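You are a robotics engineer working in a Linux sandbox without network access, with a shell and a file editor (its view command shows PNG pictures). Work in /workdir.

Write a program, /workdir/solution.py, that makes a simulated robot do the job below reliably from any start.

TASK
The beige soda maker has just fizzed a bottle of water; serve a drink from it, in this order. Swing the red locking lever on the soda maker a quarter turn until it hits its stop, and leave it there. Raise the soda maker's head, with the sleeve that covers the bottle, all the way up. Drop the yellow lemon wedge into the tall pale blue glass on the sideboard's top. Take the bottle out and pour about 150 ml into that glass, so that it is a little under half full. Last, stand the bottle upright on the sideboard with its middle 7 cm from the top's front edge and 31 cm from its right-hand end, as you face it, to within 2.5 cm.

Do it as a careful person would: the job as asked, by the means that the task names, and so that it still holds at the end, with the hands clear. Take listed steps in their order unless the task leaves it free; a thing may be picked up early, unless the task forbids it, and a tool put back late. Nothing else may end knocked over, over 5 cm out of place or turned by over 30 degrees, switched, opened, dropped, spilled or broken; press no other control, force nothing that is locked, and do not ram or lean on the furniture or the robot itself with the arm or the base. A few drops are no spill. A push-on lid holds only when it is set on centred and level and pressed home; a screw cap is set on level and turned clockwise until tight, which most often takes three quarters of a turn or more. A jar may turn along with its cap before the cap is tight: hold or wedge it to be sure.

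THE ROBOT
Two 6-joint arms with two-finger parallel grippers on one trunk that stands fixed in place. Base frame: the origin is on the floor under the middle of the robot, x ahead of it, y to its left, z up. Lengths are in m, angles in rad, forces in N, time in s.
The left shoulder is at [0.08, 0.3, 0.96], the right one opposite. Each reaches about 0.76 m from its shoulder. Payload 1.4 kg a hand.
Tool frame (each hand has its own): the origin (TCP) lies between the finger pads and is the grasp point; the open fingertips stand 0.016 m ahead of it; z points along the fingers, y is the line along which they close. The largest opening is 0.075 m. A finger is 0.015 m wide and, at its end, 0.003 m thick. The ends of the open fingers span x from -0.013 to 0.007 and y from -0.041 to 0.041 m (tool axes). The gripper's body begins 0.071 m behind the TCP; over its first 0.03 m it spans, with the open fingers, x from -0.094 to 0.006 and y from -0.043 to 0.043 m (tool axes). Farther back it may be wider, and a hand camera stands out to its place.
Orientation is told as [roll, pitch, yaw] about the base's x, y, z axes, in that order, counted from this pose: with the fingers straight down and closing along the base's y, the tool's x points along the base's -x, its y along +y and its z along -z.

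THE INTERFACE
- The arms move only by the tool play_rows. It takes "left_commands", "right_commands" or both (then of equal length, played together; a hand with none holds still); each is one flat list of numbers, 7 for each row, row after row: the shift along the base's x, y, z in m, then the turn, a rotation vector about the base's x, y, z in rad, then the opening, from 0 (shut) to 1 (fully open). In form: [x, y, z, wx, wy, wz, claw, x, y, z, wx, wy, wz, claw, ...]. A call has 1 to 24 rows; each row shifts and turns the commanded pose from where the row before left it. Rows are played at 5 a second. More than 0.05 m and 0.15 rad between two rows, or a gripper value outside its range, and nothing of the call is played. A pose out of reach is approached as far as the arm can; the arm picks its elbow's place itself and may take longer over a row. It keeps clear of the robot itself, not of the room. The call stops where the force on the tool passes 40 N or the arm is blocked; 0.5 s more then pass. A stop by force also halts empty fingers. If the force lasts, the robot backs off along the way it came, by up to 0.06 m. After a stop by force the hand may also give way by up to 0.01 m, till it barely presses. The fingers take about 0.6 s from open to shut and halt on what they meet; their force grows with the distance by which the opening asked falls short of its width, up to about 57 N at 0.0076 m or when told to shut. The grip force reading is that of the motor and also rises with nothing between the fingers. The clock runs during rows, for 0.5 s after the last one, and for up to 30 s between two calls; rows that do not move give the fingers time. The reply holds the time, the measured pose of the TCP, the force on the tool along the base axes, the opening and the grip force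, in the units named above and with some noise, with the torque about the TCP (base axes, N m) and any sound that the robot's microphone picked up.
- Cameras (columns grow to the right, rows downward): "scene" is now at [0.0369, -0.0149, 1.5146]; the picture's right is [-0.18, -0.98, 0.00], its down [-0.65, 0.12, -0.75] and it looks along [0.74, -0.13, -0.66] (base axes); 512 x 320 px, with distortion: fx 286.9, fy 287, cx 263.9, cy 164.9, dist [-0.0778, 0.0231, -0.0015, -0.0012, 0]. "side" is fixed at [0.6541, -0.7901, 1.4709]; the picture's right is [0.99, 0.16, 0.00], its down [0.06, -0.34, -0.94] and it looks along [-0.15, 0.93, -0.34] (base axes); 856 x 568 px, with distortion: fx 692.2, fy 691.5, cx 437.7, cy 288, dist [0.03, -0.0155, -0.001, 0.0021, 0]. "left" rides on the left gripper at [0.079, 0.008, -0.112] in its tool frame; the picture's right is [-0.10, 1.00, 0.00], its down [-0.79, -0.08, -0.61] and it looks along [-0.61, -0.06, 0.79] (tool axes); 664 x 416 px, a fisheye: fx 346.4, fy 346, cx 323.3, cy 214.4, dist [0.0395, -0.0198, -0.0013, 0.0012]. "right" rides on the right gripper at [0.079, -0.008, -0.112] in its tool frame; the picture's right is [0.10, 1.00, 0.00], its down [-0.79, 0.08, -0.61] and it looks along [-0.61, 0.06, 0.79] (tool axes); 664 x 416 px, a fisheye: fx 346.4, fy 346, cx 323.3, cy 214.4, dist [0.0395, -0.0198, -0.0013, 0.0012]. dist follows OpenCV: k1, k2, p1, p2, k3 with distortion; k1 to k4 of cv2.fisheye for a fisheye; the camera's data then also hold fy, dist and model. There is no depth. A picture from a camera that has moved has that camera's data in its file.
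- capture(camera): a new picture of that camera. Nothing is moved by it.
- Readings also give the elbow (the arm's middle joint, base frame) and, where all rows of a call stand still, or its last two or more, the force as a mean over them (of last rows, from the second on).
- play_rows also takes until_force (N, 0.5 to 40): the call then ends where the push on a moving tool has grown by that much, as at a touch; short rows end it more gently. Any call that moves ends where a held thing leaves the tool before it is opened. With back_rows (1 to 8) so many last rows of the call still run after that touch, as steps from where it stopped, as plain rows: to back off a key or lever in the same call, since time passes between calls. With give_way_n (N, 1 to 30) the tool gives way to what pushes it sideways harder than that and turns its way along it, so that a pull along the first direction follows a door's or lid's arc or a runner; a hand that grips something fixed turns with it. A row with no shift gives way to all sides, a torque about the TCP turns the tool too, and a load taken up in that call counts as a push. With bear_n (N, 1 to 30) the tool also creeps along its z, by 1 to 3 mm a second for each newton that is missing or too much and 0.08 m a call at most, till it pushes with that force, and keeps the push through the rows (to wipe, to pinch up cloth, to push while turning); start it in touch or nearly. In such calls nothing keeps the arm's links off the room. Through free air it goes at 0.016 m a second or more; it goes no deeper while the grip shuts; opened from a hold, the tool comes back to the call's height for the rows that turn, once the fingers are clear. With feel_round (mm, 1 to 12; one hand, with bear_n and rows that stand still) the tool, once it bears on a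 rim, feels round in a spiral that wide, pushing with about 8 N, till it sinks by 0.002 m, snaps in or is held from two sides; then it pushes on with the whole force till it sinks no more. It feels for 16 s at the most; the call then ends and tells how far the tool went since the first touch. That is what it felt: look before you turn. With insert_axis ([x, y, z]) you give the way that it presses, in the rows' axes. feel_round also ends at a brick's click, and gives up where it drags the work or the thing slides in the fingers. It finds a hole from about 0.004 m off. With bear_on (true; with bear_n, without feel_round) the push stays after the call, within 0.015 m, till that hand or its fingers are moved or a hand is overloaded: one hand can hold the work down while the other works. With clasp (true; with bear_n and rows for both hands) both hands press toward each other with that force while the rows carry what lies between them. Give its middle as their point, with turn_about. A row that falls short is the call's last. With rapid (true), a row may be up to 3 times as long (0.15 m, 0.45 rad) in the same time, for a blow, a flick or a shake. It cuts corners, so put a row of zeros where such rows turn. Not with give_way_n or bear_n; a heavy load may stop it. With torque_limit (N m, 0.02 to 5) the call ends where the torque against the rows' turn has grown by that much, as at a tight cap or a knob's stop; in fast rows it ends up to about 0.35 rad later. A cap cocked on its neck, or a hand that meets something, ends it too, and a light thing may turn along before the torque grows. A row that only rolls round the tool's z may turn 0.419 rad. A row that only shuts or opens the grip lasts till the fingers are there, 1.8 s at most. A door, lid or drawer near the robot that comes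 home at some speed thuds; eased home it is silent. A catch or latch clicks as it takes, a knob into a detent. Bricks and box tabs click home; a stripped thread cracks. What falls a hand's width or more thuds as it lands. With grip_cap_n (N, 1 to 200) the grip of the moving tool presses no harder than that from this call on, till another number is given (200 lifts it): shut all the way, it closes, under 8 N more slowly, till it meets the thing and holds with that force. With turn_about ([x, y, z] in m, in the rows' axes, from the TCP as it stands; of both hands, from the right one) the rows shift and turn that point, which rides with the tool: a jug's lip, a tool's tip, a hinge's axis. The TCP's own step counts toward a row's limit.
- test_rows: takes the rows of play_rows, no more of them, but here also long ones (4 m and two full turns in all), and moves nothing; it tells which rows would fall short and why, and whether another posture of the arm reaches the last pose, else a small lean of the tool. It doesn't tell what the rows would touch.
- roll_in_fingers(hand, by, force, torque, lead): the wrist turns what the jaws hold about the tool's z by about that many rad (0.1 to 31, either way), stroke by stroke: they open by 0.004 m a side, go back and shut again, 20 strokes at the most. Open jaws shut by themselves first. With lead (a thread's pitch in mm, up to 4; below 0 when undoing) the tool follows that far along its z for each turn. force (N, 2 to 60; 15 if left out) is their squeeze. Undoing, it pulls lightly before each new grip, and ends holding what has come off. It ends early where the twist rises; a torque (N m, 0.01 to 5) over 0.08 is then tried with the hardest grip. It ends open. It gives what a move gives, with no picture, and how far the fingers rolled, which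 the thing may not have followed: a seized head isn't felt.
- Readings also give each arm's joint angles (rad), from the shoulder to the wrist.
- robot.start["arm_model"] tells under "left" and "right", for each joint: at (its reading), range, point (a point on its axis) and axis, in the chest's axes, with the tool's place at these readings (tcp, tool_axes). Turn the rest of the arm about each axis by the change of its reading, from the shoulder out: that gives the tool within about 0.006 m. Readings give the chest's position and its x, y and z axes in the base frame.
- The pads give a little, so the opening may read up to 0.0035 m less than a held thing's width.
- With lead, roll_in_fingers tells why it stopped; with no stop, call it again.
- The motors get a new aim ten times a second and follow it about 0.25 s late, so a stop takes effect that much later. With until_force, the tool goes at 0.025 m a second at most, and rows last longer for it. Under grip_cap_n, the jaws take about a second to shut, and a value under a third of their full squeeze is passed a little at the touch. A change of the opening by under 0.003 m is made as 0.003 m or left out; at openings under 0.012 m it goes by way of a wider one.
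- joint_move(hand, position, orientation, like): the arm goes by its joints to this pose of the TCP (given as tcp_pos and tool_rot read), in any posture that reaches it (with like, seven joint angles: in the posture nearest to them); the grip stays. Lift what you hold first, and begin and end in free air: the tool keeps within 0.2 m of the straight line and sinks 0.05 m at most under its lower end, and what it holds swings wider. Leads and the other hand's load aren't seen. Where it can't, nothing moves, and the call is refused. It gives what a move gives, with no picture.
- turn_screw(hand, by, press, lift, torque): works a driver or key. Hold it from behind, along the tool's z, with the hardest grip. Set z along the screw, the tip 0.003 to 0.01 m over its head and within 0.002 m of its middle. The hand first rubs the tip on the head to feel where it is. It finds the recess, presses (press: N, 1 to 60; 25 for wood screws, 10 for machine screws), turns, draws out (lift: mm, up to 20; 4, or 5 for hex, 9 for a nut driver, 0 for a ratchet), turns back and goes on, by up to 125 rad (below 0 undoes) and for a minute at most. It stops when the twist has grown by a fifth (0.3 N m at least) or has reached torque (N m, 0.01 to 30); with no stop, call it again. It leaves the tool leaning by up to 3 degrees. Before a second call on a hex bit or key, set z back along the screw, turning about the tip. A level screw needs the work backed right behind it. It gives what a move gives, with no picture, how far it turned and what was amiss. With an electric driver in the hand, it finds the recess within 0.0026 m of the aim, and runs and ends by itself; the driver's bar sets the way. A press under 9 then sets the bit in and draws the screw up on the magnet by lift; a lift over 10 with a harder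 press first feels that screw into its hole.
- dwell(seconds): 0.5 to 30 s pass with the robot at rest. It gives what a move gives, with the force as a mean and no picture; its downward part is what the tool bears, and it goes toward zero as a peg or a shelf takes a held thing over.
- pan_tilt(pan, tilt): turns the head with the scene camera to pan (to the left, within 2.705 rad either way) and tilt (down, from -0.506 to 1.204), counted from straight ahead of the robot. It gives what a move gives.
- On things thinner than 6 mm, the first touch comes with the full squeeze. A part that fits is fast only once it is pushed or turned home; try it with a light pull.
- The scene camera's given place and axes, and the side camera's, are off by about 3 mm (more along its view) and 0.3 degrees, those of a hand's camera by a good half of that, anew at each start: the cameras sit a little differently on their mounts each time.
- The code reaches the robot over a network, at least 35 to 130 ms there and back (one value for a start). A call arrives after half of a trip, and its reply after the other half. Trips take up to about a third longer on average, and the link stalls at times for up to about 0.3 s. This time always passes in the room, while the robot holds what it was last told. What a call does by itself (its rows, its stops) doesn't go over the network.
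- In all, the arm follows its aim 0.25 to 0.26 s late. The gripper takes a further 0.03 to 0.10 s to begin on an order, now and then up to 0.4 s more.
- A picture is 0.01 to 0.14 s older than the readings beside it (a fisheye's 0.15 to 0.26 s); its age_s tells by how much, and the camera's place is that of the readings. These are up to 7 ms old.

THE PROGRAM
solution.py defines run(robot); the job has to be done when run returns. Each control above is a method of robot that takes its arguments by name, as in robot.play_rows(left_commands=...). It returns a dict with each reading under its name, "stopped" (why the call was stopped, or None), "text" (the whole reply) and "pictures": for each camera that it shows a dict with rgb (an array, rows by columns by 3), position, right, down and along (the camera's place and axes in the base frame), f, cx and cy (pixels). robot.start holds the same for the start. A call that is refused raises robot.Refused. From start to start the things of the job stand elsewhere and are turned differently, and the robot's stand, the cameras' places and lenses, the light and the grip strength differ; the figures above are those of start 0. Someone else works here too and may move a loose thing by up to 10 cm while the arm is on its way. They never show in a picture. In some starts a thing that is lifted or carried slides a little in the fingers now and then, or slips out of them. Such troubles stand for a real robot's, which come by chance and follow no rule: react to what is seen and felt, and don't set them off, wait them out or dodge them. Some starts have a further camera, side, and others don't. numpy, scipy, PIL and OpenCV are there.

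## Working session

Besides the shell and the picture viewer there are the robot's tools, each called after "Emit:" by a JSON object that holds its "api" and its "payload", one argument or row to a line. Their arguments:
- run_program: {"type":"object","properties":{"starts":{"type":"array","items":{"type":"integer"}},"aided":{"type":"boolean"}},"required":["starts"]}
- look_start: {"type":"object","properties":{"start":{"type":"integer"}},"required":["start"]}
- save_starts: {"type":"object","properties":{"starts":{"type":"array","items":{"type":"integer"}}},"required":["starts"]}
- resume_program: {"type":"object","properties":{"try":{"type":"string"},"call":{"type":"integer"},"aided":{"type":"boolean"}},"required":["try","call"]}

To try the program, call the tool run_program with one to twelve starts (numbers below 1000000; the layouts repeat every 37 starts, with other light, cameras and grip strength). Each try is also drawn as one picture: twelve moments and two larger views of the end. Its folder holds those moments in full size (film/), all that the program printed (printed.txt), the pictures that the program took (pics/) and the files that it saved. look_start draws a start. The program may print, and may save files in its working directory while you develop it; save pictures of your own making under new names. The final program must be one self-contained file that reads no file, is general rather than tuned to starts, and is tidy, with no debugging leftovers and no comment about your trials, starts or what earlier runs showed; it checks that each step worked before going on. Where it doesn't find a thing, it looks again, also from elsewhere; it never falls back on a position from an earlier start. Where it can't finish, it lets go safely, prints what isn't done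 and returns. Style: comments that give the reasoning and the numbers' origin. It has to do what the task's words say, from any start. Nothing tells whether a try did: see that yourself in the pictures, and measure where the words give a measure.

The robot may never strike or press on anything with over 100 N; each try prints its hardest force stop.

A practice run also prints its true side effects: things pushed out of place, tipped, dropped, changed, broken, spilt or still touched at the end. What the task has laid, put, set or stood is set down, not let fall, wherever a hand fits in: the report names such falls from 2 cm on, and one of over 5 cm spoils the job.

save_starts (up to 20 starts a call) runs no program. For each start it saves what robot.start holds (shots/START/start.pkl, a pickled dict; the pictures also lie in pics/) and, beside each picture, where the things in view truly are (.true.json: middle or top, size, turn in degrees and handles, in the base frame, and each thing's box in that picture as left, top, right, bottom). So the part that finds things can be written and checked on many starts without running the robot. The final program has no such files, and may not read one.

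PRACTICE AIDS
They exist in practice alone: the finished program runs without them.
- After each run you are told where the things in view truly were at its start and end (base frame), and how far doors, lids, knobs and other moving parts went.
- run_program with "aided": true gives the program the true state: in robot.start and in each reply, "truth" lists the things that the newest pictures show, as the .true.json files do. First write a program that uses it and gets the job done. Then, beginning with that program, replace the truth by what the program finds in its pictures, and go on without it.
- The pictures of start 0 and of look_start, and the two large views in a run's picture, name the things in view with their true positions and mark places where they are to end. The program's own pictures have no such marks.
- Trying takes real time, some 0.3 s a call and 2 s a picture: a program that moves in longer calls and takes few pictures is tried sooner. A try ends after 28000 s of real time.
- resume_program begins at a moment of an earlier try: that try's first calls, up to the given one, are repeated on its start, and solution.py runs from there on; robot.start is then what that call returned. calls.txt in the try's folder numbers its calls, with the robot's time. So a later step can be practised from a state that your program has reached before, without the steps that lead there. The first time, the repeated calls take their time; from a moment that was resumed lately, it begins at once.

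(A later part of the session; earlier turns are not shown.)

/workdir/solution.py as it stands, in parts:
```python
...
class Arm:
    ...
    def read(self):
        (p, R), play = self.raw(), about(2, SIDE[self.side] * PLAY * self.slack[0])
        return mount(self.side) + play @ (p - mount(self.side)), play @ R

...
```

View /workdir/v/b.png

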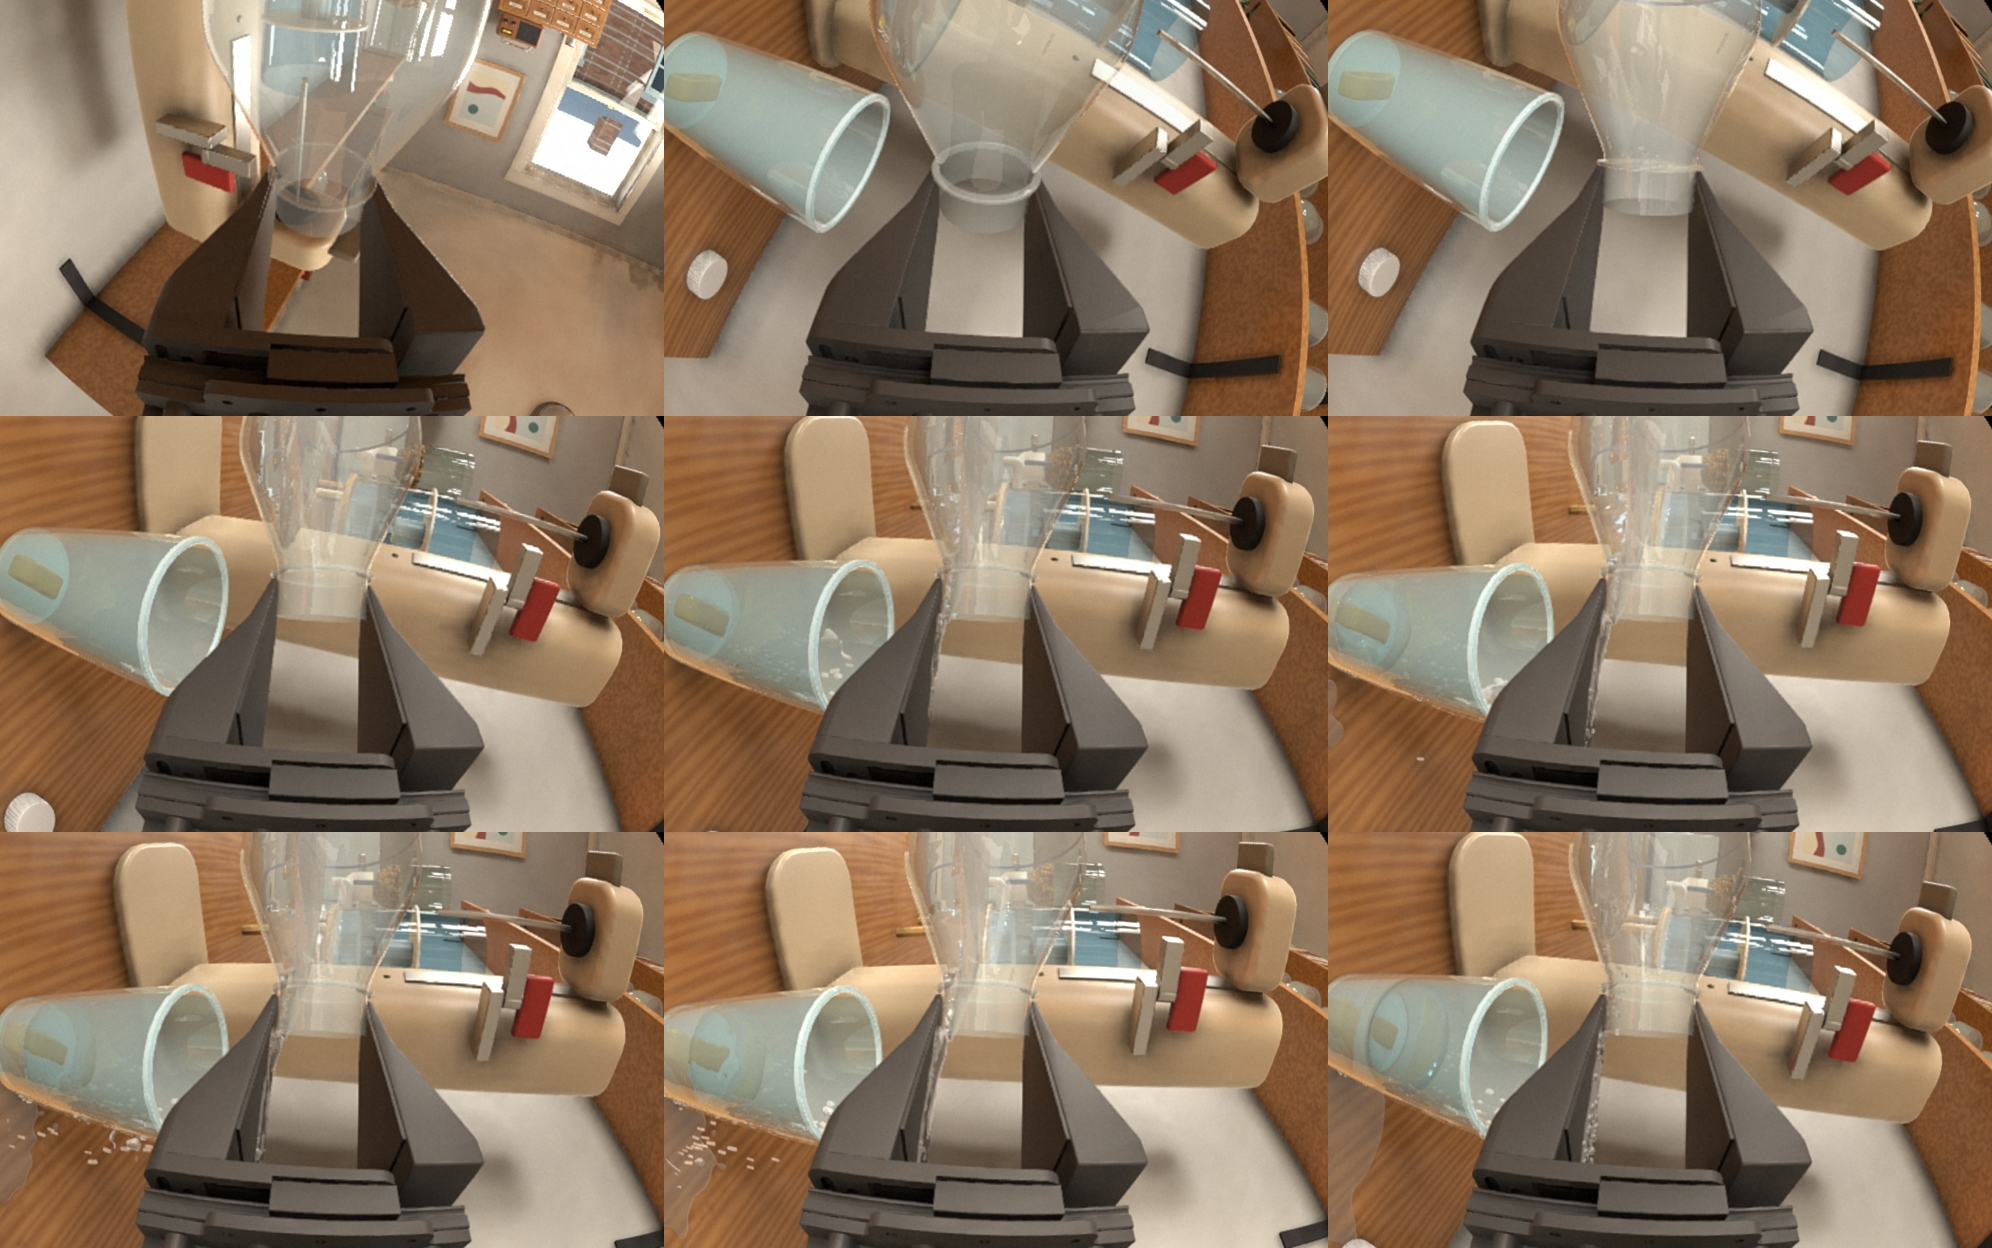

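```bash
cd /workdir && python3 - <<'E'
import glob,re
import numpy as np
rows=[]
for f in sorted(glob.glob('/workdir/runs/*/log.txt')):
    if int(f.split('/')[-2][:3])<40: continue
    L=open(f).read().split('\n')
    for i,l in enumerate(L):
        if 'sight_grip' in l and any('tilt_to' in x for x in L[i-4:i]) and any('tilt_to' in x for x in L[i+1:i+2]):
            m=re.search(r'mouth \[(.*?)\] swivel ([-\d.]+) gap ([\d.]+)',l)
            prev=[x for x in L[:i] if 'sight_grip' in x]
            pm=re.search(r'mouth \[(.*?)\] swivel ([-\d.]+) gap ([\d.]+)',prev[-1]) if prev else None
            nxt=[x for x in L[i+1:] if 'sight_grip' in x]
            nm=re.search(r'mouth \[(.*?)\] swivel ([-\d.]+) gap ([\d.]+)',nxt[0]) if nxt else None
            pl=[x for x in L[:i] if 'plan_pour' in x]
            F=[x for x in L[:i] if 'set_gap 0.000' in x]
            if m and pm:
                s,h=re.search(r'plan_pour (\w).*hand=(.*)',pl[-1]).groups()
                g,Fv=re.search(r'-> ([\d.]+) F ([\d.]+)',F[-1]).groups()
                rows.append((s,int(float(h)),float(g),float(pm[3]),float(m[3]),float(pm[2]),float(m[2]),nm and float(nm[2]),pm[1],m[1],Fv,f.split('/')[-2]))
rows.sort()
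print('side hand takegap gap0 gap1 sw0 sw1 sw2 mouth0 mouth1 F')
for r in rows: print(*r,sep='\t')
E
sed -n 540,580p solution.py; sed -n 170,212p solution.py
```

```text
side hand takegap gap0 gap1 sw0 sw1 sw2 mouth0 mouth1 F
l	-1	0.0347	0.0347	0.0347	3.0	-0.4	2.4	 0 -1 -4	-3  0  1	57.1	054_start536
l	-1	0.035	0.035	0.035	0.9	-0.5	0.7	-2  0 -2	 0  0 -1	58.9	050_start405
l	-1	0.0351	0.0347	0.0347	3.9	4.4	2.9	 0  0 -3	 2  0 -5	53.4	054_start539
l	-1	0.0352	0.0351	0.0351	2.7	2.7	1.9	 1 -1 -2	 1 -1 -2	53.2	044_start34
l	-1	0.0353	0.0353	0.0348	3.8	18.5	12.6	 2  0 -6	 3  1 -7	58.8	045_start25
l	-1	0.0354	0.0354	0.035	2.1	14.1	16.5	 1  1 -4	-1 -1  0	55.9	053_start445
l	-1	0.0359	0.0351	0.0351	2.2	1.7	1.9	-1 -1 -4	 1 -1 -4	52.6	054_start552
l	-1	0.0362	0.0359	0.0355	-1.6	-1.0	0.3	0 0 1	-2  0 -1	52.6	044_start21
l	-1	0.0364	0.0349	0.0346	4.3	5.0	5.7	 1 -2 -5	-1  0 -3	56.8	053_start462
l	1	0.0346	0.0346	0.0346	1.8	3.4	3.3	 4  0 -6	 3 -1 -6	57.3	053_start463
l	1	0.0346	0.0346	0.0346	2.5	3.6	4.4	 3  0 -5	 3 -2 -6	60.3	052_start410
l	1	0.0346	0.0346	0.0347	0.0	-0.6	5.4	0 0 0	 7 -1  0	60.0	044_start3
l	1	0.0347	0.0346	0.0346	1.9	11.5	16.2	 6  0 -7	 4  2 -7	54.9	052_start420
l	1	0.0347	0.0347	0.0347	4.4	3.0	11.3	 2  0 -3	 1  1 -4	52.5	053_start472
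l	1	0.0347	0.0347	0.0347	4.4	4.8	12.5	 5  1 -7	 5  0 -7	54.6	058_start564
l	1	0.0348	0.0345	0.0347	0.0	-0.4	1.8	0 0 0	-1 -2  0	53.9	042_start33
l	1	0.0348	0.0348	0.0348	3.1	1.9	1.5	 0  0 -6	-2  0 -5	50.1	052_start434
l	1	0.0349	0.0345	0.0345	0.0	1.3	2.2	0 0 0	 6 -1  0	59.4	053_start452
l	1	0.0349	0.0349	0.0346	2.2	8.8	11.2	 3 -1 -5	 1 -1 -2	50.3	053_start480
l	1	0.0349	0.0349	0.0349	3.1	2.3	3.1	 2  0 -7	 0 -1 -4	53.6	052_start409
l	1	0.035	0.0347	0.0347	2.7	6.6	9.9	-1 -1  0	5 1 0	52.6	044_start28
l	1	0.035	0.035	0.035	3.0	1.6	2.2	 3 -2 -8	 3 -2 -7	56.9	045_start19
l	1	0.0351	0.0348	0.0348	2.2	3.4	2.7	 0 -1 -4	 3  1 -8	52.1	050_start401
l	1	0.0352	0.0344	0.0344	0.0	7.2	13.0	0 0 0	 4 -1 -1	60.1	045_start8
l	1	0.0352	0.0344	0.0348	4.0	6.1	6.3	 4  0 -5	 3 -1 -5	49.9	045_start27
l	1	0.0352	0.0352	0.0352	2.8	0.9	1.1	 2  0 -4	 0  0 -1	50.2	050_start392
l	1	0.0353	0.035	0.0348	0.0	0.0	6.2	0 0 0	0 0 0	51.1	042_start7
l	1	0.0354	0.0346	0.0346	0.5	0.5	2.2	 3 -2 -1	 4 -2 -2	53.4	053_start477
l	1	0.0354	0.0354	0.0347	1.6	11.9	15.1	-1  0 -3	-4 -2 -1	57.2	050_start394
l	1	0.0354	0.0354	0.0354	2.5	2.1	0.4	 0 -1  0	 2 -1 -3	55.8	050_start374
l	1	0.0355	0.0347	0.0347	1.2	-0.2	0.5	 2 -1 -2	 3  0 -2	50.7	054_start525
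l	1	0.0355	0.0355	0.0355	2.9	2.3	1.8	 1 -2 -5	 4  1 -7	56.1	052_start411
l	1	0.0356	0.0346	0.0346	4.1	3.0	4.2	 4  1 -5	 4  0 -6	53.9	053_start453
l	1	0.0357	0.0357	0.0357	1.9	2.0	1.4	-1 -1 -5	 2  0 -8	50.0	052_start429
l	1	0.036	0.0348	0.0345	2.6	5.9	3.7	 0 -1 -1	 4 -1 -7	53.6	058_start588
l	1	0.0382	0.0346	0.0346	7.3	9.1	7.9	 1  1 -8	-1 -1 -9	57.4	053_start456
r	-1	0.0344	0.0292	0.0292	0.0	0.0	0.0	0 0 0	0 0 0	50.3	044_start27
r	-1	0.0344	0.0296	0.0296	0.0	0.0	0.0	0 0 0	0 0 0	50.3	044_start27
r	-1	0.0344	0.0308	0.0304	0.0	0.0	0.0	0 0 0	0 0 0	50.3	044_start27
r	-1	0.0355	0.0355	0.0349	0.0	17.3	26.0	1 0 2	-2  0  3	55.5	058_start560
r	-1	0.0357	0.0357	0.0345	1.0	1.0	1.0	0 0 1	0 0 1	55.7	044_start5
r	-1	0.0358	0.0357	0.0347	2.4	12.9	13.9	 0  0 -3	-4 -1 -1	45.8	052_start418
r	-1	0.0362	0.0358	0.0358	0.9	3.0	0.2	-1 -1  0	 0  1 -1	58.0	054_start543
r	-1	0.0364	0.0351	0.0351	3.9	5.3	6.4	 1  0 -4	 0  0 -2	55.4	054_start528
r	-1	0.0365	0.0349	0.0347	7.5	6.9	6.9	-1  0  1	 3 -1  0	57.9	044_start12
r	-1	0.0365	0.0355	0.0346	0.3	18.5	17.8	1 0 1	-1  0  1	59.3	050_start399
r	-1	0.0365	0.036	0.036	2.1	36.9	35.7	-1  0 -1	 0 -7 -3	57.3	058_start567
r	-1	0.0366	0.0355	0.0355	1.3	2.4	3.6	 2 -1 -2	 1 -1 -3	56.7	050_start400
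r	-1	0.0368	0.0359	0.0348	6.4	37.2	37.0	-2  1 -1	-3 -5  7	55.8	054_start523
r	-1	0.0369	0.0357	0.035	6.2	29.2	32.2	 3  0 -4	 2 -3 -3	51.9	050_start402
r	-1	0.0371	0.0355	0.0347	0.9	12.1	13.3	 1  1 -4	 0 -2 -2	49.5	052_start455
r	-1	0.0389	0.0354	0.0342	2.6	20.9	18.0	0 0 4	 1 -3  1	59.4	052_start436
r	1	0.0344	0.0292	0.0292	0.0	0.0	0.0	0 0 0	0 0 0	50.3	044_start27
r	1	0.0351	0.0345	0.0345	2.8	5.3	4.7	6 0 0	4 2 1	60.1	042_start26
r	1	0.0351	0.0351	0.0348	0.7	3.3	6.9	-1  0  0	 1 -1  0	56.0	042_start10
r	1	0.0357	0.0353	0.0353	1.6	1.3	0.2	 4  0 -2	1 0 1	58.7	050_start376
r	1	0.0358	0.0347	0.0347	6.2	6.8	6.0	-2  2  0	-3  3  0	52.4	042_start14
r	1	0.0358	0.0353	0.0353	4.8	2.9	3.7	 2  1 -3	0 0 0	57.5	053_start444
r	1	0.036	0.0359	0.0359	4.3	3.7	3.8	 1  0 -3	 0 -1 -3	50.0	050_start385
r	1	0.0364	0.0359	0.0359	5.4	4.1	4.1	 0  0 -2	 0  0 -2	49.9	050_start386
r	1	0.0372	0.0357	0.0357	2.2	1.9	1.2	 1  0 -1	1 1 0	49.7	053_start459
r	1	0.0372	0.0359	0.0359	7.1	4.9	6.3	 2  0 -3	-1  0  0	56.8	054_start541
r	1	0.0373	0.0366	0.0347	3.6	8.7	11.0	-1 -1 -4	-3  1 -1	53.3	054_start532
r	1	0.0375	0.0358	0.0358	7.6	4.4	6.2	 3  0 -5	-1  1  0	49.6	052_start423
r	1	0.0377	0.035	0.0347	0.0	6.4	9.8	0 0 0	3 2 0	54.7	044_start17
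r	1	0.0378	0.0347	0.0347	7.4	12.3	12.4	 5  0 -4	10  2 -7	55.1	054_start535
r	1	0.0378	0.0353	0.0353	1.8	0.0	0.6	-1  0  1	0 1 2	59.8	053_start470
r	1	0.0381	0.0355	0.0355	10.0	6.0	6.9	 1  0 -3	-2  1  1	59.3	054_start524
r	1	0.0389	0.0349	0.0347	1.9	7.8	7.7	 4 -3  0	 5 -2  0	58.8	054_start538
r	1	0.0392	0.0352	0.0348	3.5	3.5	9.4	 1 -2  0	 1 -2  0	58.7	042_start20
# The bottle, from its foot up: body, cone and neck.
BOTTLE_R, NECK_R, SHOULDER_H, NECK_H, BOTTLE_H = 0.04, 0.0165, 0.1575, 0.213, 0.23
BOTTLE = {"clear bottle": lathe((BOTTLE_R, 0), (BOTTLE_R, SHOULDER_H), (NECK_R, NECK_H))}
NECK = {"clear neck": lathe((NECK_R, NECK_H), (NECK_R, BOTTLE_H)),
        "clear ring": lathe((0.021, NECK_H - 0.0017), (0.021, NECK_H - 0.0003))}
GLASS_R, RIM, GLASS_FLOOR = 0.036, TOP + 0.13, TOP + 0.008
GLASS = {"clear glass": lathe((0.0317, TOP), (GLASS_R, RIM)),
         "clear glass, outer rim": lathe((GLASS_R, RIM - 3e-4), (GLASS_R, RIM)),
         "clear glass, inner rim": lathe((0.0337, RIM - 3e-4), (0.0337, RIM))}
GLASS_INSIDE = {"clear inside": lathe((0.0287, GLASS_FLOOR), (0.0335, RIM))}  # from close by, this shows as well
LEMON = rounded_box((-0.021, 0.021), (-0.006, 0.006), (TOP, TOP + 0.014), 0.0055)
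LEMON_Z = TOP + 0.007
FILTER = {"tank": lathe((0.0676, 0.142), (0.0747, 0.36)), "ring": lathe((0.078, 0.257), (0.078, 0.263))}  # on legs
SLAB, TOP_DEPTH = 0.02, 0.5  # the thickness of the sideboard's top, and from its front edge to the wall


def moved(solids, place):
    return {name: place + solid for name, solid in solids.items()}


def glass_inside(z):
    """The glass's inner radius at that height."""
    return np.interp(z, [GLASS_FLOOR, RIM], [0.0287, 0.0335])


def glass_holds(z):
    """The ml in the glass with the water at that height: a cone's frustum, less 5 ml for the wedge."""
    r0, r = glass_inside(GLASS_FLOOR), glass_inside(z)
    return 1e6 * np.pi / 3 * (z - GLASS_FLOOR) * (r0 * r0 + r0 * r + r * r) - 5


def tilt_that_leaves(ml):
    """The bottle's tilt at which so much lies under its lip, summed over slices of its inside."""
    z, x = np.arange(0.004, BOTTLE_H, 0.001)[:, None], np.arange(-BOTTLE_R, BOTTLE_R, 0.0005)
    lip = NECK_R - 0.0025
    r = np.interp(z, [SHOULDER_H, NECK_H], [BOTTLE_R - 0.001, lip])
    cells = np.sqrt(np.maximum(r * r - x * x, 0))  # twice this in m, by 1 by 0.5 mm, is this in ml
    tilts = deg(np.arange(100, 39, -1.0))
    return np.interp(ml, [cells[(z - BOTTLE_H) * np.cos(t) < (x - lip) * np.sin(t)].sum() for t in tilts], tilts)


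    R = swing @ about(1, tip) @ about(0, -s * (Q[:, 4] - np.pi / 2)) @ about(2, -s * Q[:, 5])
    heel, outward = elbow + 0.06 * ray_at(Q[:, 1] + Q[:, 2] - np.pi / 2), ray_at(tip - np.pi / 2)
    balls = [shoulder + (elbow - shoulder) * t for t in (0.35, 0.55, 0.75, 1.0)]
    balls += [heel + (knuckle - heel) * t for t in np.linspace(0, 1, 7)]
    balls += [(knuckle + wrist) / 2, wrist + 0.045 * outward, wrist + 0.07 * outward]
    return wrist + R @ WRIST_TO_TCP, R, np.stack(balls, 1)


# Radii of those balls, measured in pictures: upper arm, elbow, forearm, wrist and its motor.
LINK_RADII = np.array([0.04] * 3 + [0.055] + [0.04] * 7 + [0.038, 0.04, 0.04])
# Sections of a finger, measured likewise: z, x from, x to, thickness. It is a tapering plate.
FINGER = np.array([[0.016, -0.009, 0.006, 0.003], [-0.012, -0.028, 0.008, 0.007],
                   [-0.055, -0.060, 0.011, 0.024], [-0.080, -0.075, 0.011, 0.024]])
# Its outline in the hand's camera: out along the inner face, round the tip, and back along the outer face.
FINGER_OUTLINE = np.array([[-39.5, 0.6, -30], [-7.5, 0.6, 16.7], [5.4, 0.6, 16.7], [5.4, 3.3, 16.7],
                           [7, 7.3, -13], [9, 18.2, -45]]) / 1000


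def finger_points(gap, sign, depths=FINGER[:, 0], across=2):
    cut = [[np.interp(-z, -FINGER[:, 0], FINGER[:, k]) for k in (1, 2, 3)] for z in depths]
    return np.array([[x, sign * y, z] for z, (x0, x1, thick) in zip(depths, cut)
                     for x in np.linspace(x0, x1, across) for y in (gap / 2, gap / 2 + thick)])


def inside_finger(local):
    """How far points of the tool frame lie within the fingers' outline, seen along the line of closing."""
    x, z = local[..., 0], local[..., 2]
    x0, x1 = (np.interp(-z, -FINGER[:, 0], FINGER[:, k]) for k in (1, 2))
    return np.minimum(np.minimum(0.83 * (x - x0), x1 - x), FINGER[0, 0] - z)  # that edge slants by 34 degrees


@functools.lru_cache(None)
def hand_balls(side, gap):
    """Balls (x, y, z, radius in the tool frame) that fill a hand: fingers, body, motor and camera."""
    depths = [0.016, 0.004, -0.012, -0.026, -0.04, -0.055, -0.07]
    balls = [[*p, 0.001] for sign in (1, -1) for p in finger_points(gap, sign, depths, 3)]
    balls += [[x, y, -0.086, 0.016] for x in (-0.079, -0.056, -0.032, -0.009) for y in (-0.028, 0, 0.028)]
    balls += [[-0.044, 0, z, 0.036] for z in (-0.115, -0.145, -0.175)]
    balls += [[x, 0.005 * SIDE[side], -0.122, 0.009] for x in (0.0, 0.017, 0.034, 0.051, 0.068)]
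    return np.array(balls + [[0.086, 0.008 * SIDE[side], -0.12, 0.021]])


# ---------------------------------------------------------------- what is in the way
```

```bash
cd /workdir && sed -n 1182,1480p solution.py; sed -n 883,966p solution.py
```

```text
class Workplace:
    """What is known of the things, and the two arms that work on them."""

    def __init__(self, robot):
        self.robot, self.readings = robot, dict(robot.start)
        self.arms = [Arm(robot, self.readings, side) for side in SIDE]
        self.parked = set()
        self.head_error = np.zeros(6)
        self.maker = self.maker_at_first = self.top = self.glass = self.filter = None
        self.glass_floor = None      # its colours when the glass was last seen from the head
        self.bottle = None           # its foot, while it stands
        self.grip = None             # how it sits in the hand
        self.slides = 0              # how often it was seen to have slid there
        self.fill = None             # the ml in the bottle
        self.poured = 0.0            # the ml in the glass
        self.lines_before = None     # what looked like water in it before any ran
        self.lemon_served = False
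        self.lift_force = 13.5       # N: the maker's head slides from about 13 N on
        self.nudge_force = 6.5       # N: the maker turns on the top from about 7 N on
        self.plan = self.pick = None  # the plan under way, and the one by which the wedge was picked up
        self.failed = []             # the plans that went wrong in this step

    def holder(self, name):
        return next((arm for arm in self.arms if arm.holds == name), None)

    def other(self, arm):
        return next(other for other in self.arms if other is not arm)

    def bottle_is_inside(self):
        return self.bottle is not None and np.linalg.norm(self.bottle - self.maker.place(BASE_TOP * UP)) < 0.005

    def under(self, point):
        """The spot under the point, on the maker's base or else on the top."""
        spot = point * [1, 1, 0] + TOP * UP
        return spot + (BASE_TOP - TOP) * UP * (distance_to(self.maker.body_blocks()[:1], spot + 0.005 * UP) < 0)

    # ------------------------------------------------------------ looking from the head

    def picture(self, camera="scene"):
        view = View(self.robot.capture(camera=camera)["pictures"][camera])
        if camera == "scene":
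            view.correct(self.head_error[:3], turn(self.head_error[3:]))
        for arm in self.arms:
            arm.hide_in(view)
        return view

    def look_for(self, name, finder):
        """What the finder makes of a picture; if need be with the arms away, the head turned, or from the side."""
        found = finder(self.picture())
        if found is None:
            self.park(*self.arms)
            found = finder(self.picture())
        pan, tilt = self.readings["head pan, tilt"]
        turns = 0
        for left, down in ((0.35, 0), (-0.35, 0), (0, 0.25), (0.8, 0), (-0.8, 0)):
            if found is None:
                self.robot.pan_tilt(pan=pan + left, tilt=min(tilt + down, 1.2))
                found, turns = finder(self.picture()), turns + 1
        if turns and self.maker:
            self.robot.pan_tilt(pan=pan, tilt=tilt)
        if found is None and "side" in self.robot.start["pictures"]:
            found = finder(self.picture("side"))
        if found is None:
            raise Trouble(f"{name} isn't to be seen")
        return found

    def survey(self):
        self.maker, self.head_error = self.look_for("the soda maker", find_maker)
        self.maker_at_first, self.bottle = self.maker.changed(), self.maker.place(BASE_TOP * UP)
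        self.locate_top()
        self.locate_glass()
        self.locate_top()  # a glass that stands before the top's end is taken for that end, until it is masked
        self.filter = find_near(self.picture(), FILTER, self.maker.place([0.08, 0.24, TOP]), 0.08)

    def locate_top(self):
        def finder(view):
            if self.glass is not None:
                view.hidden |= view.cover(self.glass + GLASS["clear glass"], 2)
            return find_top(view, self.maker)

        self.top = self.look_for("the sideboard's corner", finder)

    def is_free(self, spots, beyond=0.0):
        """Which spots lie on the top, or that far beyond its end, and in front of or beside the maker."""
        (a, b, _), (depth, from_end, _) = self.maker.local(spots).T, self.top.local(spots).T
        return (depth > 0) & (depth < TOP_DEPTH) & (from_end > -beyond) & (b < 0.5) & ((abs(b) > 0.07) | (a < -0.07))

    def overhang(self, spots):
        """How far each spot lies outside where a falling wedge would stay on the top: 0.07 m within its edges."""
        return np.maximum(0.07 - self.top.local(spots)[..., :2].min(-1), 0)

    def locate_glass(self):
        """It is sought all over the top at first, and later as far off as someone may have moved it."""
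        steps = np.arange(-0.05, 1.0, 0.008)
        spots = self.top.place([[a, b, 0] for a in steps[(steps > 0.025) & (steps < TOP_DEPTH)] for b in steps])
        a, b, _ = self.maker.local(spots).T
        spots = spots[self.is_free(spots, 0.05) & ((b < 0) | (a < -0.09))]  # the water filter on the left is blue, too
        if self.glass is not None:
            spots = spots[np.linalg.norm(spots - self.glass, axis=1) < 0.12]
        if self.bottle is not None:  # the full bottle looks much like it
            spots = spots[np.linalg.norm((spots - self.bottle)[:, :2], axis=1) > BOTTLE_R + GLASS_R]

        def finder(view):
            foot = find_glass(view, spots)
            return None if foot is None else (foot, floor_colours(view, foot))

        last, self.glass = self.glass, None
        try:
            last, self.glass_floor = self.look_for("the glass", finder)
        finally:
            self.glass = last

    def locate_maker(self):
        """Pushes shuffle the maker by some millimetres, and the bottle in it."""
        inside = self.bottle_is_inside()

        def finder(view):
            steps = np.array(list(itertools.product((0, -0.015, 0.015), (0,), (0, 0.1, -0.1, -0.2, -0.3))))
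            fit = seek(view, lambda x: self.maker.changed(x=x[0], y=x[1], yaw=x[2]).solids(inside),
                       np.r_[self.maker.origin[:2], self.maker.yaw] + steps, np.array([0.02, 0.02, 0.15]), 40)
            return fit.x if fit.score > GOOD_FIT and len(fit.hits) > 100 else None

        x, y, yaw = self.look_for("the soda maker", finder)
        self.maker = self.maker.changed(x=x, y=y, yaw=yaw)
        if inside:
            self.bottle = self.maker.place(BASE_TOP * UP)

    def read_lever(self):
        """The head's camera reads it to within 8 degrees. That tells a lever gone astray, but not one at its stop."""
        fit = fit_moving(self.picture(), self.maker, "lever", *HEAD_CAMERA_ERROR[2:4])
        if min(fit.score, fit.part("flag")) > GOOD_FIT + 0.1 and abs(fit.x[6] - self.maker.lever) > deg(13):
            self.maker.lever = float(np.clip(fit.x[6], 0, deg(80)))

    def locate_bottle(self):
        """It is sought where it was let go, and then as far off as someone may have moved it."""
        def finder(view):
            for within, z in itertools.product((0.04, 0.11), {self.bottle[2]: 0, TOP: 0}):
                foot = find_near(view, BOTTLE, self.bottle * [1, 1, 0] + z * UP, within)
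                if foot is not None and self.under(foot)[2] == z and self.top.local(foot)[:2].min() > 0:
                    if distance_to(self.blocks("bottle", "top", "base"), foot + 0.01 * UP) > BOTTLE_R / 2:
                        may_lean = distance_to(self.maker.body_blocks()[:1], foot) < BOTTLE_R + 0.025
                        return under_neck(view, foot) if may_lean else foot
            return None

        self.bottle = self.look_for("the bottle", finder)

    def look_round(self):
        """With the empty hands out of the way, see anew how the maker and the glass stand."""
        self.park(*(arm for arm in self.arms if not arm.holds))
        self.locate_maker()
        self.read_lever()
        self.locate_glass()

    # ------------------------------------------------------------ moving

    def blocks(self, *without):
        """What the arms keep clear of. Until the glass is found, it may stand anywhere ahead."""
        maker, top, parts = self.maker, self.top, {}
        if maker:
            base, *body = maker.body_blocks()
            parts.update(base=[base], body=body, head=maker.head_blocks(), lever=maker.lever_blocks())
            # Other appliances stand to its left. If the nearest, a water filter with a tap, isn't seen, room is left.
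            parts["others"] = [block(maker.place([0.22, 1.165, 0]), maker.yaw, 0.25, 1.0, 0, 1.3)]
        if self.filter is not None:
            tap = self.filter - 0.1 * heading(maker.yaw)
            parts["others"] = [post(self.filter, 0.09, TOP, 1.23), block(tap, maker.yaw, 0.035, 0.02, 0.98, 1.07)]
        if top:
            parts["top"] = [block(top.place([0.5, 1.0, 0]), top.yaw, 0.5, 1.0, 0, TOP)]
            parts["wall"] = [block(top.place([TOP_DEPTH + 0.5, 0, 0]), top.yaw, 0.5, 3.0, 0, 3.0)]
            far_left = top.local(maker.origin)[1] + 1.4
            parts["others"].append(block(top.place([0.6, far_left, 0]), top.yaw, 0.5, 1.0, 0, 1.3))
        if self.bottle is not None:
            parts["bottle"] = bottle_blocks(self.bottle)
        parts["glass"] = [block([2.3, 0], 0, 2.0, 3.0, 0, RIM - 0.03) if self.glass is None
                          else post(self.glass, GLASS_R + 0.004, TOP, RIM)]
        return [row for name, rows in parts.items() if name not in without for row in rows]

    def choose(self, plans, room, **options):
        """The best plan, or None. One that is much like a plan that went wrong costs more."""
        for old, plan in itertools.product(self.failed, plans):
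            if plan.arm is old.arm:
                plan.cost += 0.3 * np.exp(-np.linalg.norm(plan.poses[0][1] - old.poses[0][1]) / 0.3)
        return best_plan(plans, room, **options)

    def travel(self, arm, pose, gap=None):
        """Take one hand to a pose in free air. The other waits aside, so that the two never meet."""
        self.park(self.other(arm))
        self.go(arm, pose, gap)

    def go(self, arm, pose, gap=None):
        """The bottle stays as low as it is at the way's ends: should it slip out, it then just stands on the top."""
        self.parked.discard(arm)
        blocks = self.blocks("top") if arm.holds == "bottle" else self.blocks()
        way = find_way(arm, arm.meant(), pose, max(arm.gap(), gap or 0), blocks,
                       lambda places: 12 * self.overhang(places).mean() if arm.holds == "wedge" else 0)
        if way is None:
            raise Trouble(f"the {arm.side} hand has no clear way")
        if gap is not None:
            arm.opening = gap / FULL_GAP
        if arm.holds == "bottle":
            arm.carry(thinned(arm.meant(), way))
        else:
            arm.follow(way, 0.2, rest=1)

    def park(self, *arms):
        """Draw these arms in above the things, and swing them out of the head's view."""
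        for arm in arms:
            if arm not in self.parked:
                p, R = arm.meant()
                if p[2] < TOP + 0.05 and arm.spare([(p + 0.05 * UP, R)])[0] > 0.004:
                    arm.follow([(p + 0.05 * UP, R)], 0.2)
                ahead = bearing(arm.side, self.maker.origin) if self.maker else 0.0
                swing = np.clip(ahead + SIDE[arm.side] * deg(70), deg(-80), deg(80))
                height, pitch = (1.27, GRIP_PITCH) if arm.holds == "bottle" else (1.12, -0.3)
                self.go(arm, (mount(arm.side) * [1, 1, 0] + 0.36 * heading(swing) + height * UP, aim(swing, pitch)))
                self.parked.add(arm)

    def back_off(self):
        """After trouble, give up what has slipped out, and take each empty hand out the way it came."""
        for arm in self.arms:
            if arm.has_lost_it():
                if arm.holds == "bottle":
                    self.bottle = self.under(arm.pose()[0])
                arm.let_go(0.04)
            if arm not in self.parked and arm.holds != "bottle":
                if not arm.holds and arm.opening == 0 and arm.gap() > 0.007:
                    arm.let_go(FULL_GAP)
                pose = arm.pose()
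                tight = clearance(arm.side, [pose], arm.balls(arm.gap()), self.blocks())[0] < 0.03
                arm.follow([backed(pose, 0.08 * tight)], 0.06, push=0 * UP)

    # ------------------------------------------------------------ looking from the hands

    def fix(self, arm, off=NEARLY_RIGHT, least=GOOD_FIT):
        """Correct the arm by a picture of the maker. Returns whether that was made out."""
        view = arm.look()
        fit = camera_error(view, self.maker.solids(self.bottle_is_inside()), *off)
        if fit.score < least or len(fit.hits) < 60:
            return False
        arm.learn(view, fit.x)
        return True

    def fix_by_glass(self, arm, off):
        """Correct the arm by the glass. That alone tells little of the camera's turn, so the maker counts at first."""
        view, before, glass = arm.look(), arm.pose()[0], moved({**GLASS, **GLASS_INSIDE}, self.glass)
        rough = camera_error(view, {**self.maker.solids(self.bottle_is_inside()), **glass}, *off)
        fit = slight_error(view, glass, rough.x)
        with arm.on_trial():
            arm.learn(view, fit.x)
            # A correction that is too large for the arm means that the glass was moved.
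            too_large = np.linalg.norm(arm.pose()[0] - before) > 2 * off[0] + 0.012
            if too_large or min(rough.score, fit.score) < 0.9 * FAIR_FIT:
                raise Trouble("the glass isn't where it was seen")

    def measure(self, arm, name, expected, off=NEARLY_RIGHT):
        """Correct the arm, and read the maker's lever or lift. Returns the reading and its uncertainty.

        From close by, the head may hide the part. So a second look is taken from farther back."""
        parts, values = MOVING[name]
        for back in (0, 0.07):
            if back:
                arm.follow([backed(arm.meant(), back, 0.4)], 0.08, rest=1)
            view = arm.look()
            for off in {off: 0, FAR_OFF: 0}:
                fit = fit_moving(view, self.maker.changed(**{name: expected}), name, *off)
                if fit.score > GOOD_FIT and fit.part(parts[0]) > 0.35:
                    arm.learn(view, fit.x)
                    return float(np.clip(fit.x[6], 0, values[-1])), fit.error[6]
        raise Trouble(f"the maker's {name} can't be made out")

    def stand_off(self, plan):
        """Take the hand to where it points at the plan's first pose, and an error of 0.04 m does no harm."""
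        poses = [plan.backed(by) for by in (0.06, 0.08, 0.1, 0.12, 0.15)]
        gaps = np.minimum(plan.gaps(self.blocks(), poses), 0.04)
        self.plan = plan
        self.travel(plan.arm, poses[gaps.argmax()], plan.gap)

    def check_reach(self, plan):
        """Correcting an arm may show that it doesn't get as far as planned."""
        if plan.arm.spare(plan.poses).min() < min(plan.spare / 2, 0.004):
            self.plan = None  # the plan wasn't at fault
            raise Trouble(f"the {plan.arm.side} arm is shorter than it reads")

    def approach(self, plan):
        """Take the hand to the plan's first pose. The arm is corrected far off, and again 0.03 m short of it."""
        arm = plan.arm
        self.stand_off(plan)
        if not self.fix(arm, FAR_OFF):
            raise Trouble(f"the {arm.side} hand can't make out the maker")
        self.check_reach(plan)
        arm.follow([plan.backed(0.03)], 0.07)
        arm.trim(0.003)
        self.fix(arm)
        arm.follow([plan.poses[0]], 0.04)
        arm.trim(0.0012)


# ---------------------------------------------------------------- fingertips on the sideboard's top

def backed(pose, by, rise=0.0):
    """The pose drawn back along the fingers, but at no less than that slope."""
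    return pose[0] - by * np.minimum(pose[1][:, 2], [1, 1, -rise]), pose[1]


class Plan:
    """One way of doing a move: a hand, its opening, its poses, and a cost for being awkward."""

    def __init__(self, arm, gap, poses, cost=0.0, **details):
        self.arm, self.gap, self.poses, self.cost = arm, gap, poses, cost
        self.rise = 0.0  # the least slope at which the hand comes down to its first pose
        self.__dict__.update(details)

    def backed(self, by, k=0):
        return backed(self.poses[k], by, self.rise)

    def gaps(self, blocks, poses=None):
        return clearance(self.arm.side, poses or self.poses, self.arm.balls(self.gap), blocks)

    def way_in(self, blocks, k=0):
        """The clearance on the way to a pose. It counts for less far from it, where the hand goes less exactly."""
        by = np.array([0, 0.015, 0.03, 0.06, 0.1])
        return (self.gaps(blocks, [self.backed(d, k) for d in by]) / np.minimum(1 + by / 0.04, 2)).min()


def best_plan(plans, room, wanted=0.005, least_spare=0.007):
    """The cheapest plan that is in reach and touches nothing, or None.

    room(plan) is its least clearance. A plan costs the more the less of that, and of spare reach, it has."""
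    for arm in {plan.arm for plan in plans}:
        own = [plan for plan in plans if plan.arm is arm]
        spare = arm.spare([pose for plan in own for pose in plan.poses])
        for plan, plan.spare in zip(own, np.minimum.reduceat(spare, np.cumsum([0] + [len(p.poses) for p in own[:-1]]))):
            plan.cost += np.exp(-max(plan.spare, 0) / 0.012)
    best = None
    for plan in sorted((plan for plan in plans if plan.spare > least_spare), key=lambda plan: plan.cost):
        if best and plan.cost >= best.cost - 0.01:
            break
        plan.room = room(plan)
        plan.cost += np.exp(-max(plan.room, 0) / wanted)
        if plan.room > 0 and (not best or plan.cost < best.cost):
            best = plan
    return best


def find_way(arm, start, goal, gap, blocks, risk):
    """Poses from start to goal, or None. Where the direct way isn't clear, the arm draws in or rises for it.

    risk(places) is what it costs to take the hand's load over those places."""
    a, b = stance_of(arm.side, [start, goal])
    plans = []
    for inward, up, share in itertools.product((0, 0.03, 0.06, 0.1, 0.15, 0.22), (0, 0.04, 0.09, 0.16), (0.5, 0.25, 0)):
        if inward or up or share == 0.5:
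            vias = [a + (b - a) * t + [0, -inward, up, 0, 0, 0] for t in (share, 1 - share)]
            stances = np.concatenate([[a]] + [np.linspace(c, d, 9)[1:] for c, d in zip([a] + vias, vias + [b])])
            poses = poses_of(arm.side, stances)
            places = np.array([p for p, _ in poses])
            gone = np.r_[0, np.cumsum(np.linalg.norm(np.diff(places, axis=0), axis=1))]
            plans.append(Plan(arm, gap, poses, 0.8 * gone[-1] + risk(places), gone=gone))

    def room(plan):
        # The ends are given, however tight they are, so that clearance counts for less near them.
        gaps, from_end = plan.gaps(blocks), np.minimum(plan.gone, plan.gone[-1] - plan.gone)
        lack = np.maximum(0.03 - np.where(plan.gone < plan.gone[-1] / 2, gaps[0], gaps[-1]), 0)
        return (gaps + lack * np.maximum(1 - from_end / 0.08, 0)).min() - 0.008

    best = best_plan(plans, room, 0.015, min(0.004, arm.spare([start])[0] - 0.002))
    return best and best.poses[1:]


def thinned(start, poses, step=0.075, angle=0.42):
    """Few of these poses, the last among them, yet so many that they lie within a hop of each other."""
    kept = [start]
    for pose, after in zip(poses, poses[1:]):
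        if len(between(kept[-1], after, step, angle)) > 1:
            kept.append(pose)
    return kept[1:] + poses[-1:]


# ---------------------------------------------------------------- finding things

HEAD_CAMERA_ERROR = np.repeat([0.003, deg(0.3)], 3)  # as the robot's description gives it
# Outlines that fit score 0.6 to 0.85; laid over something else they score under 0.55.
GOOD_FIT = 0.56
```

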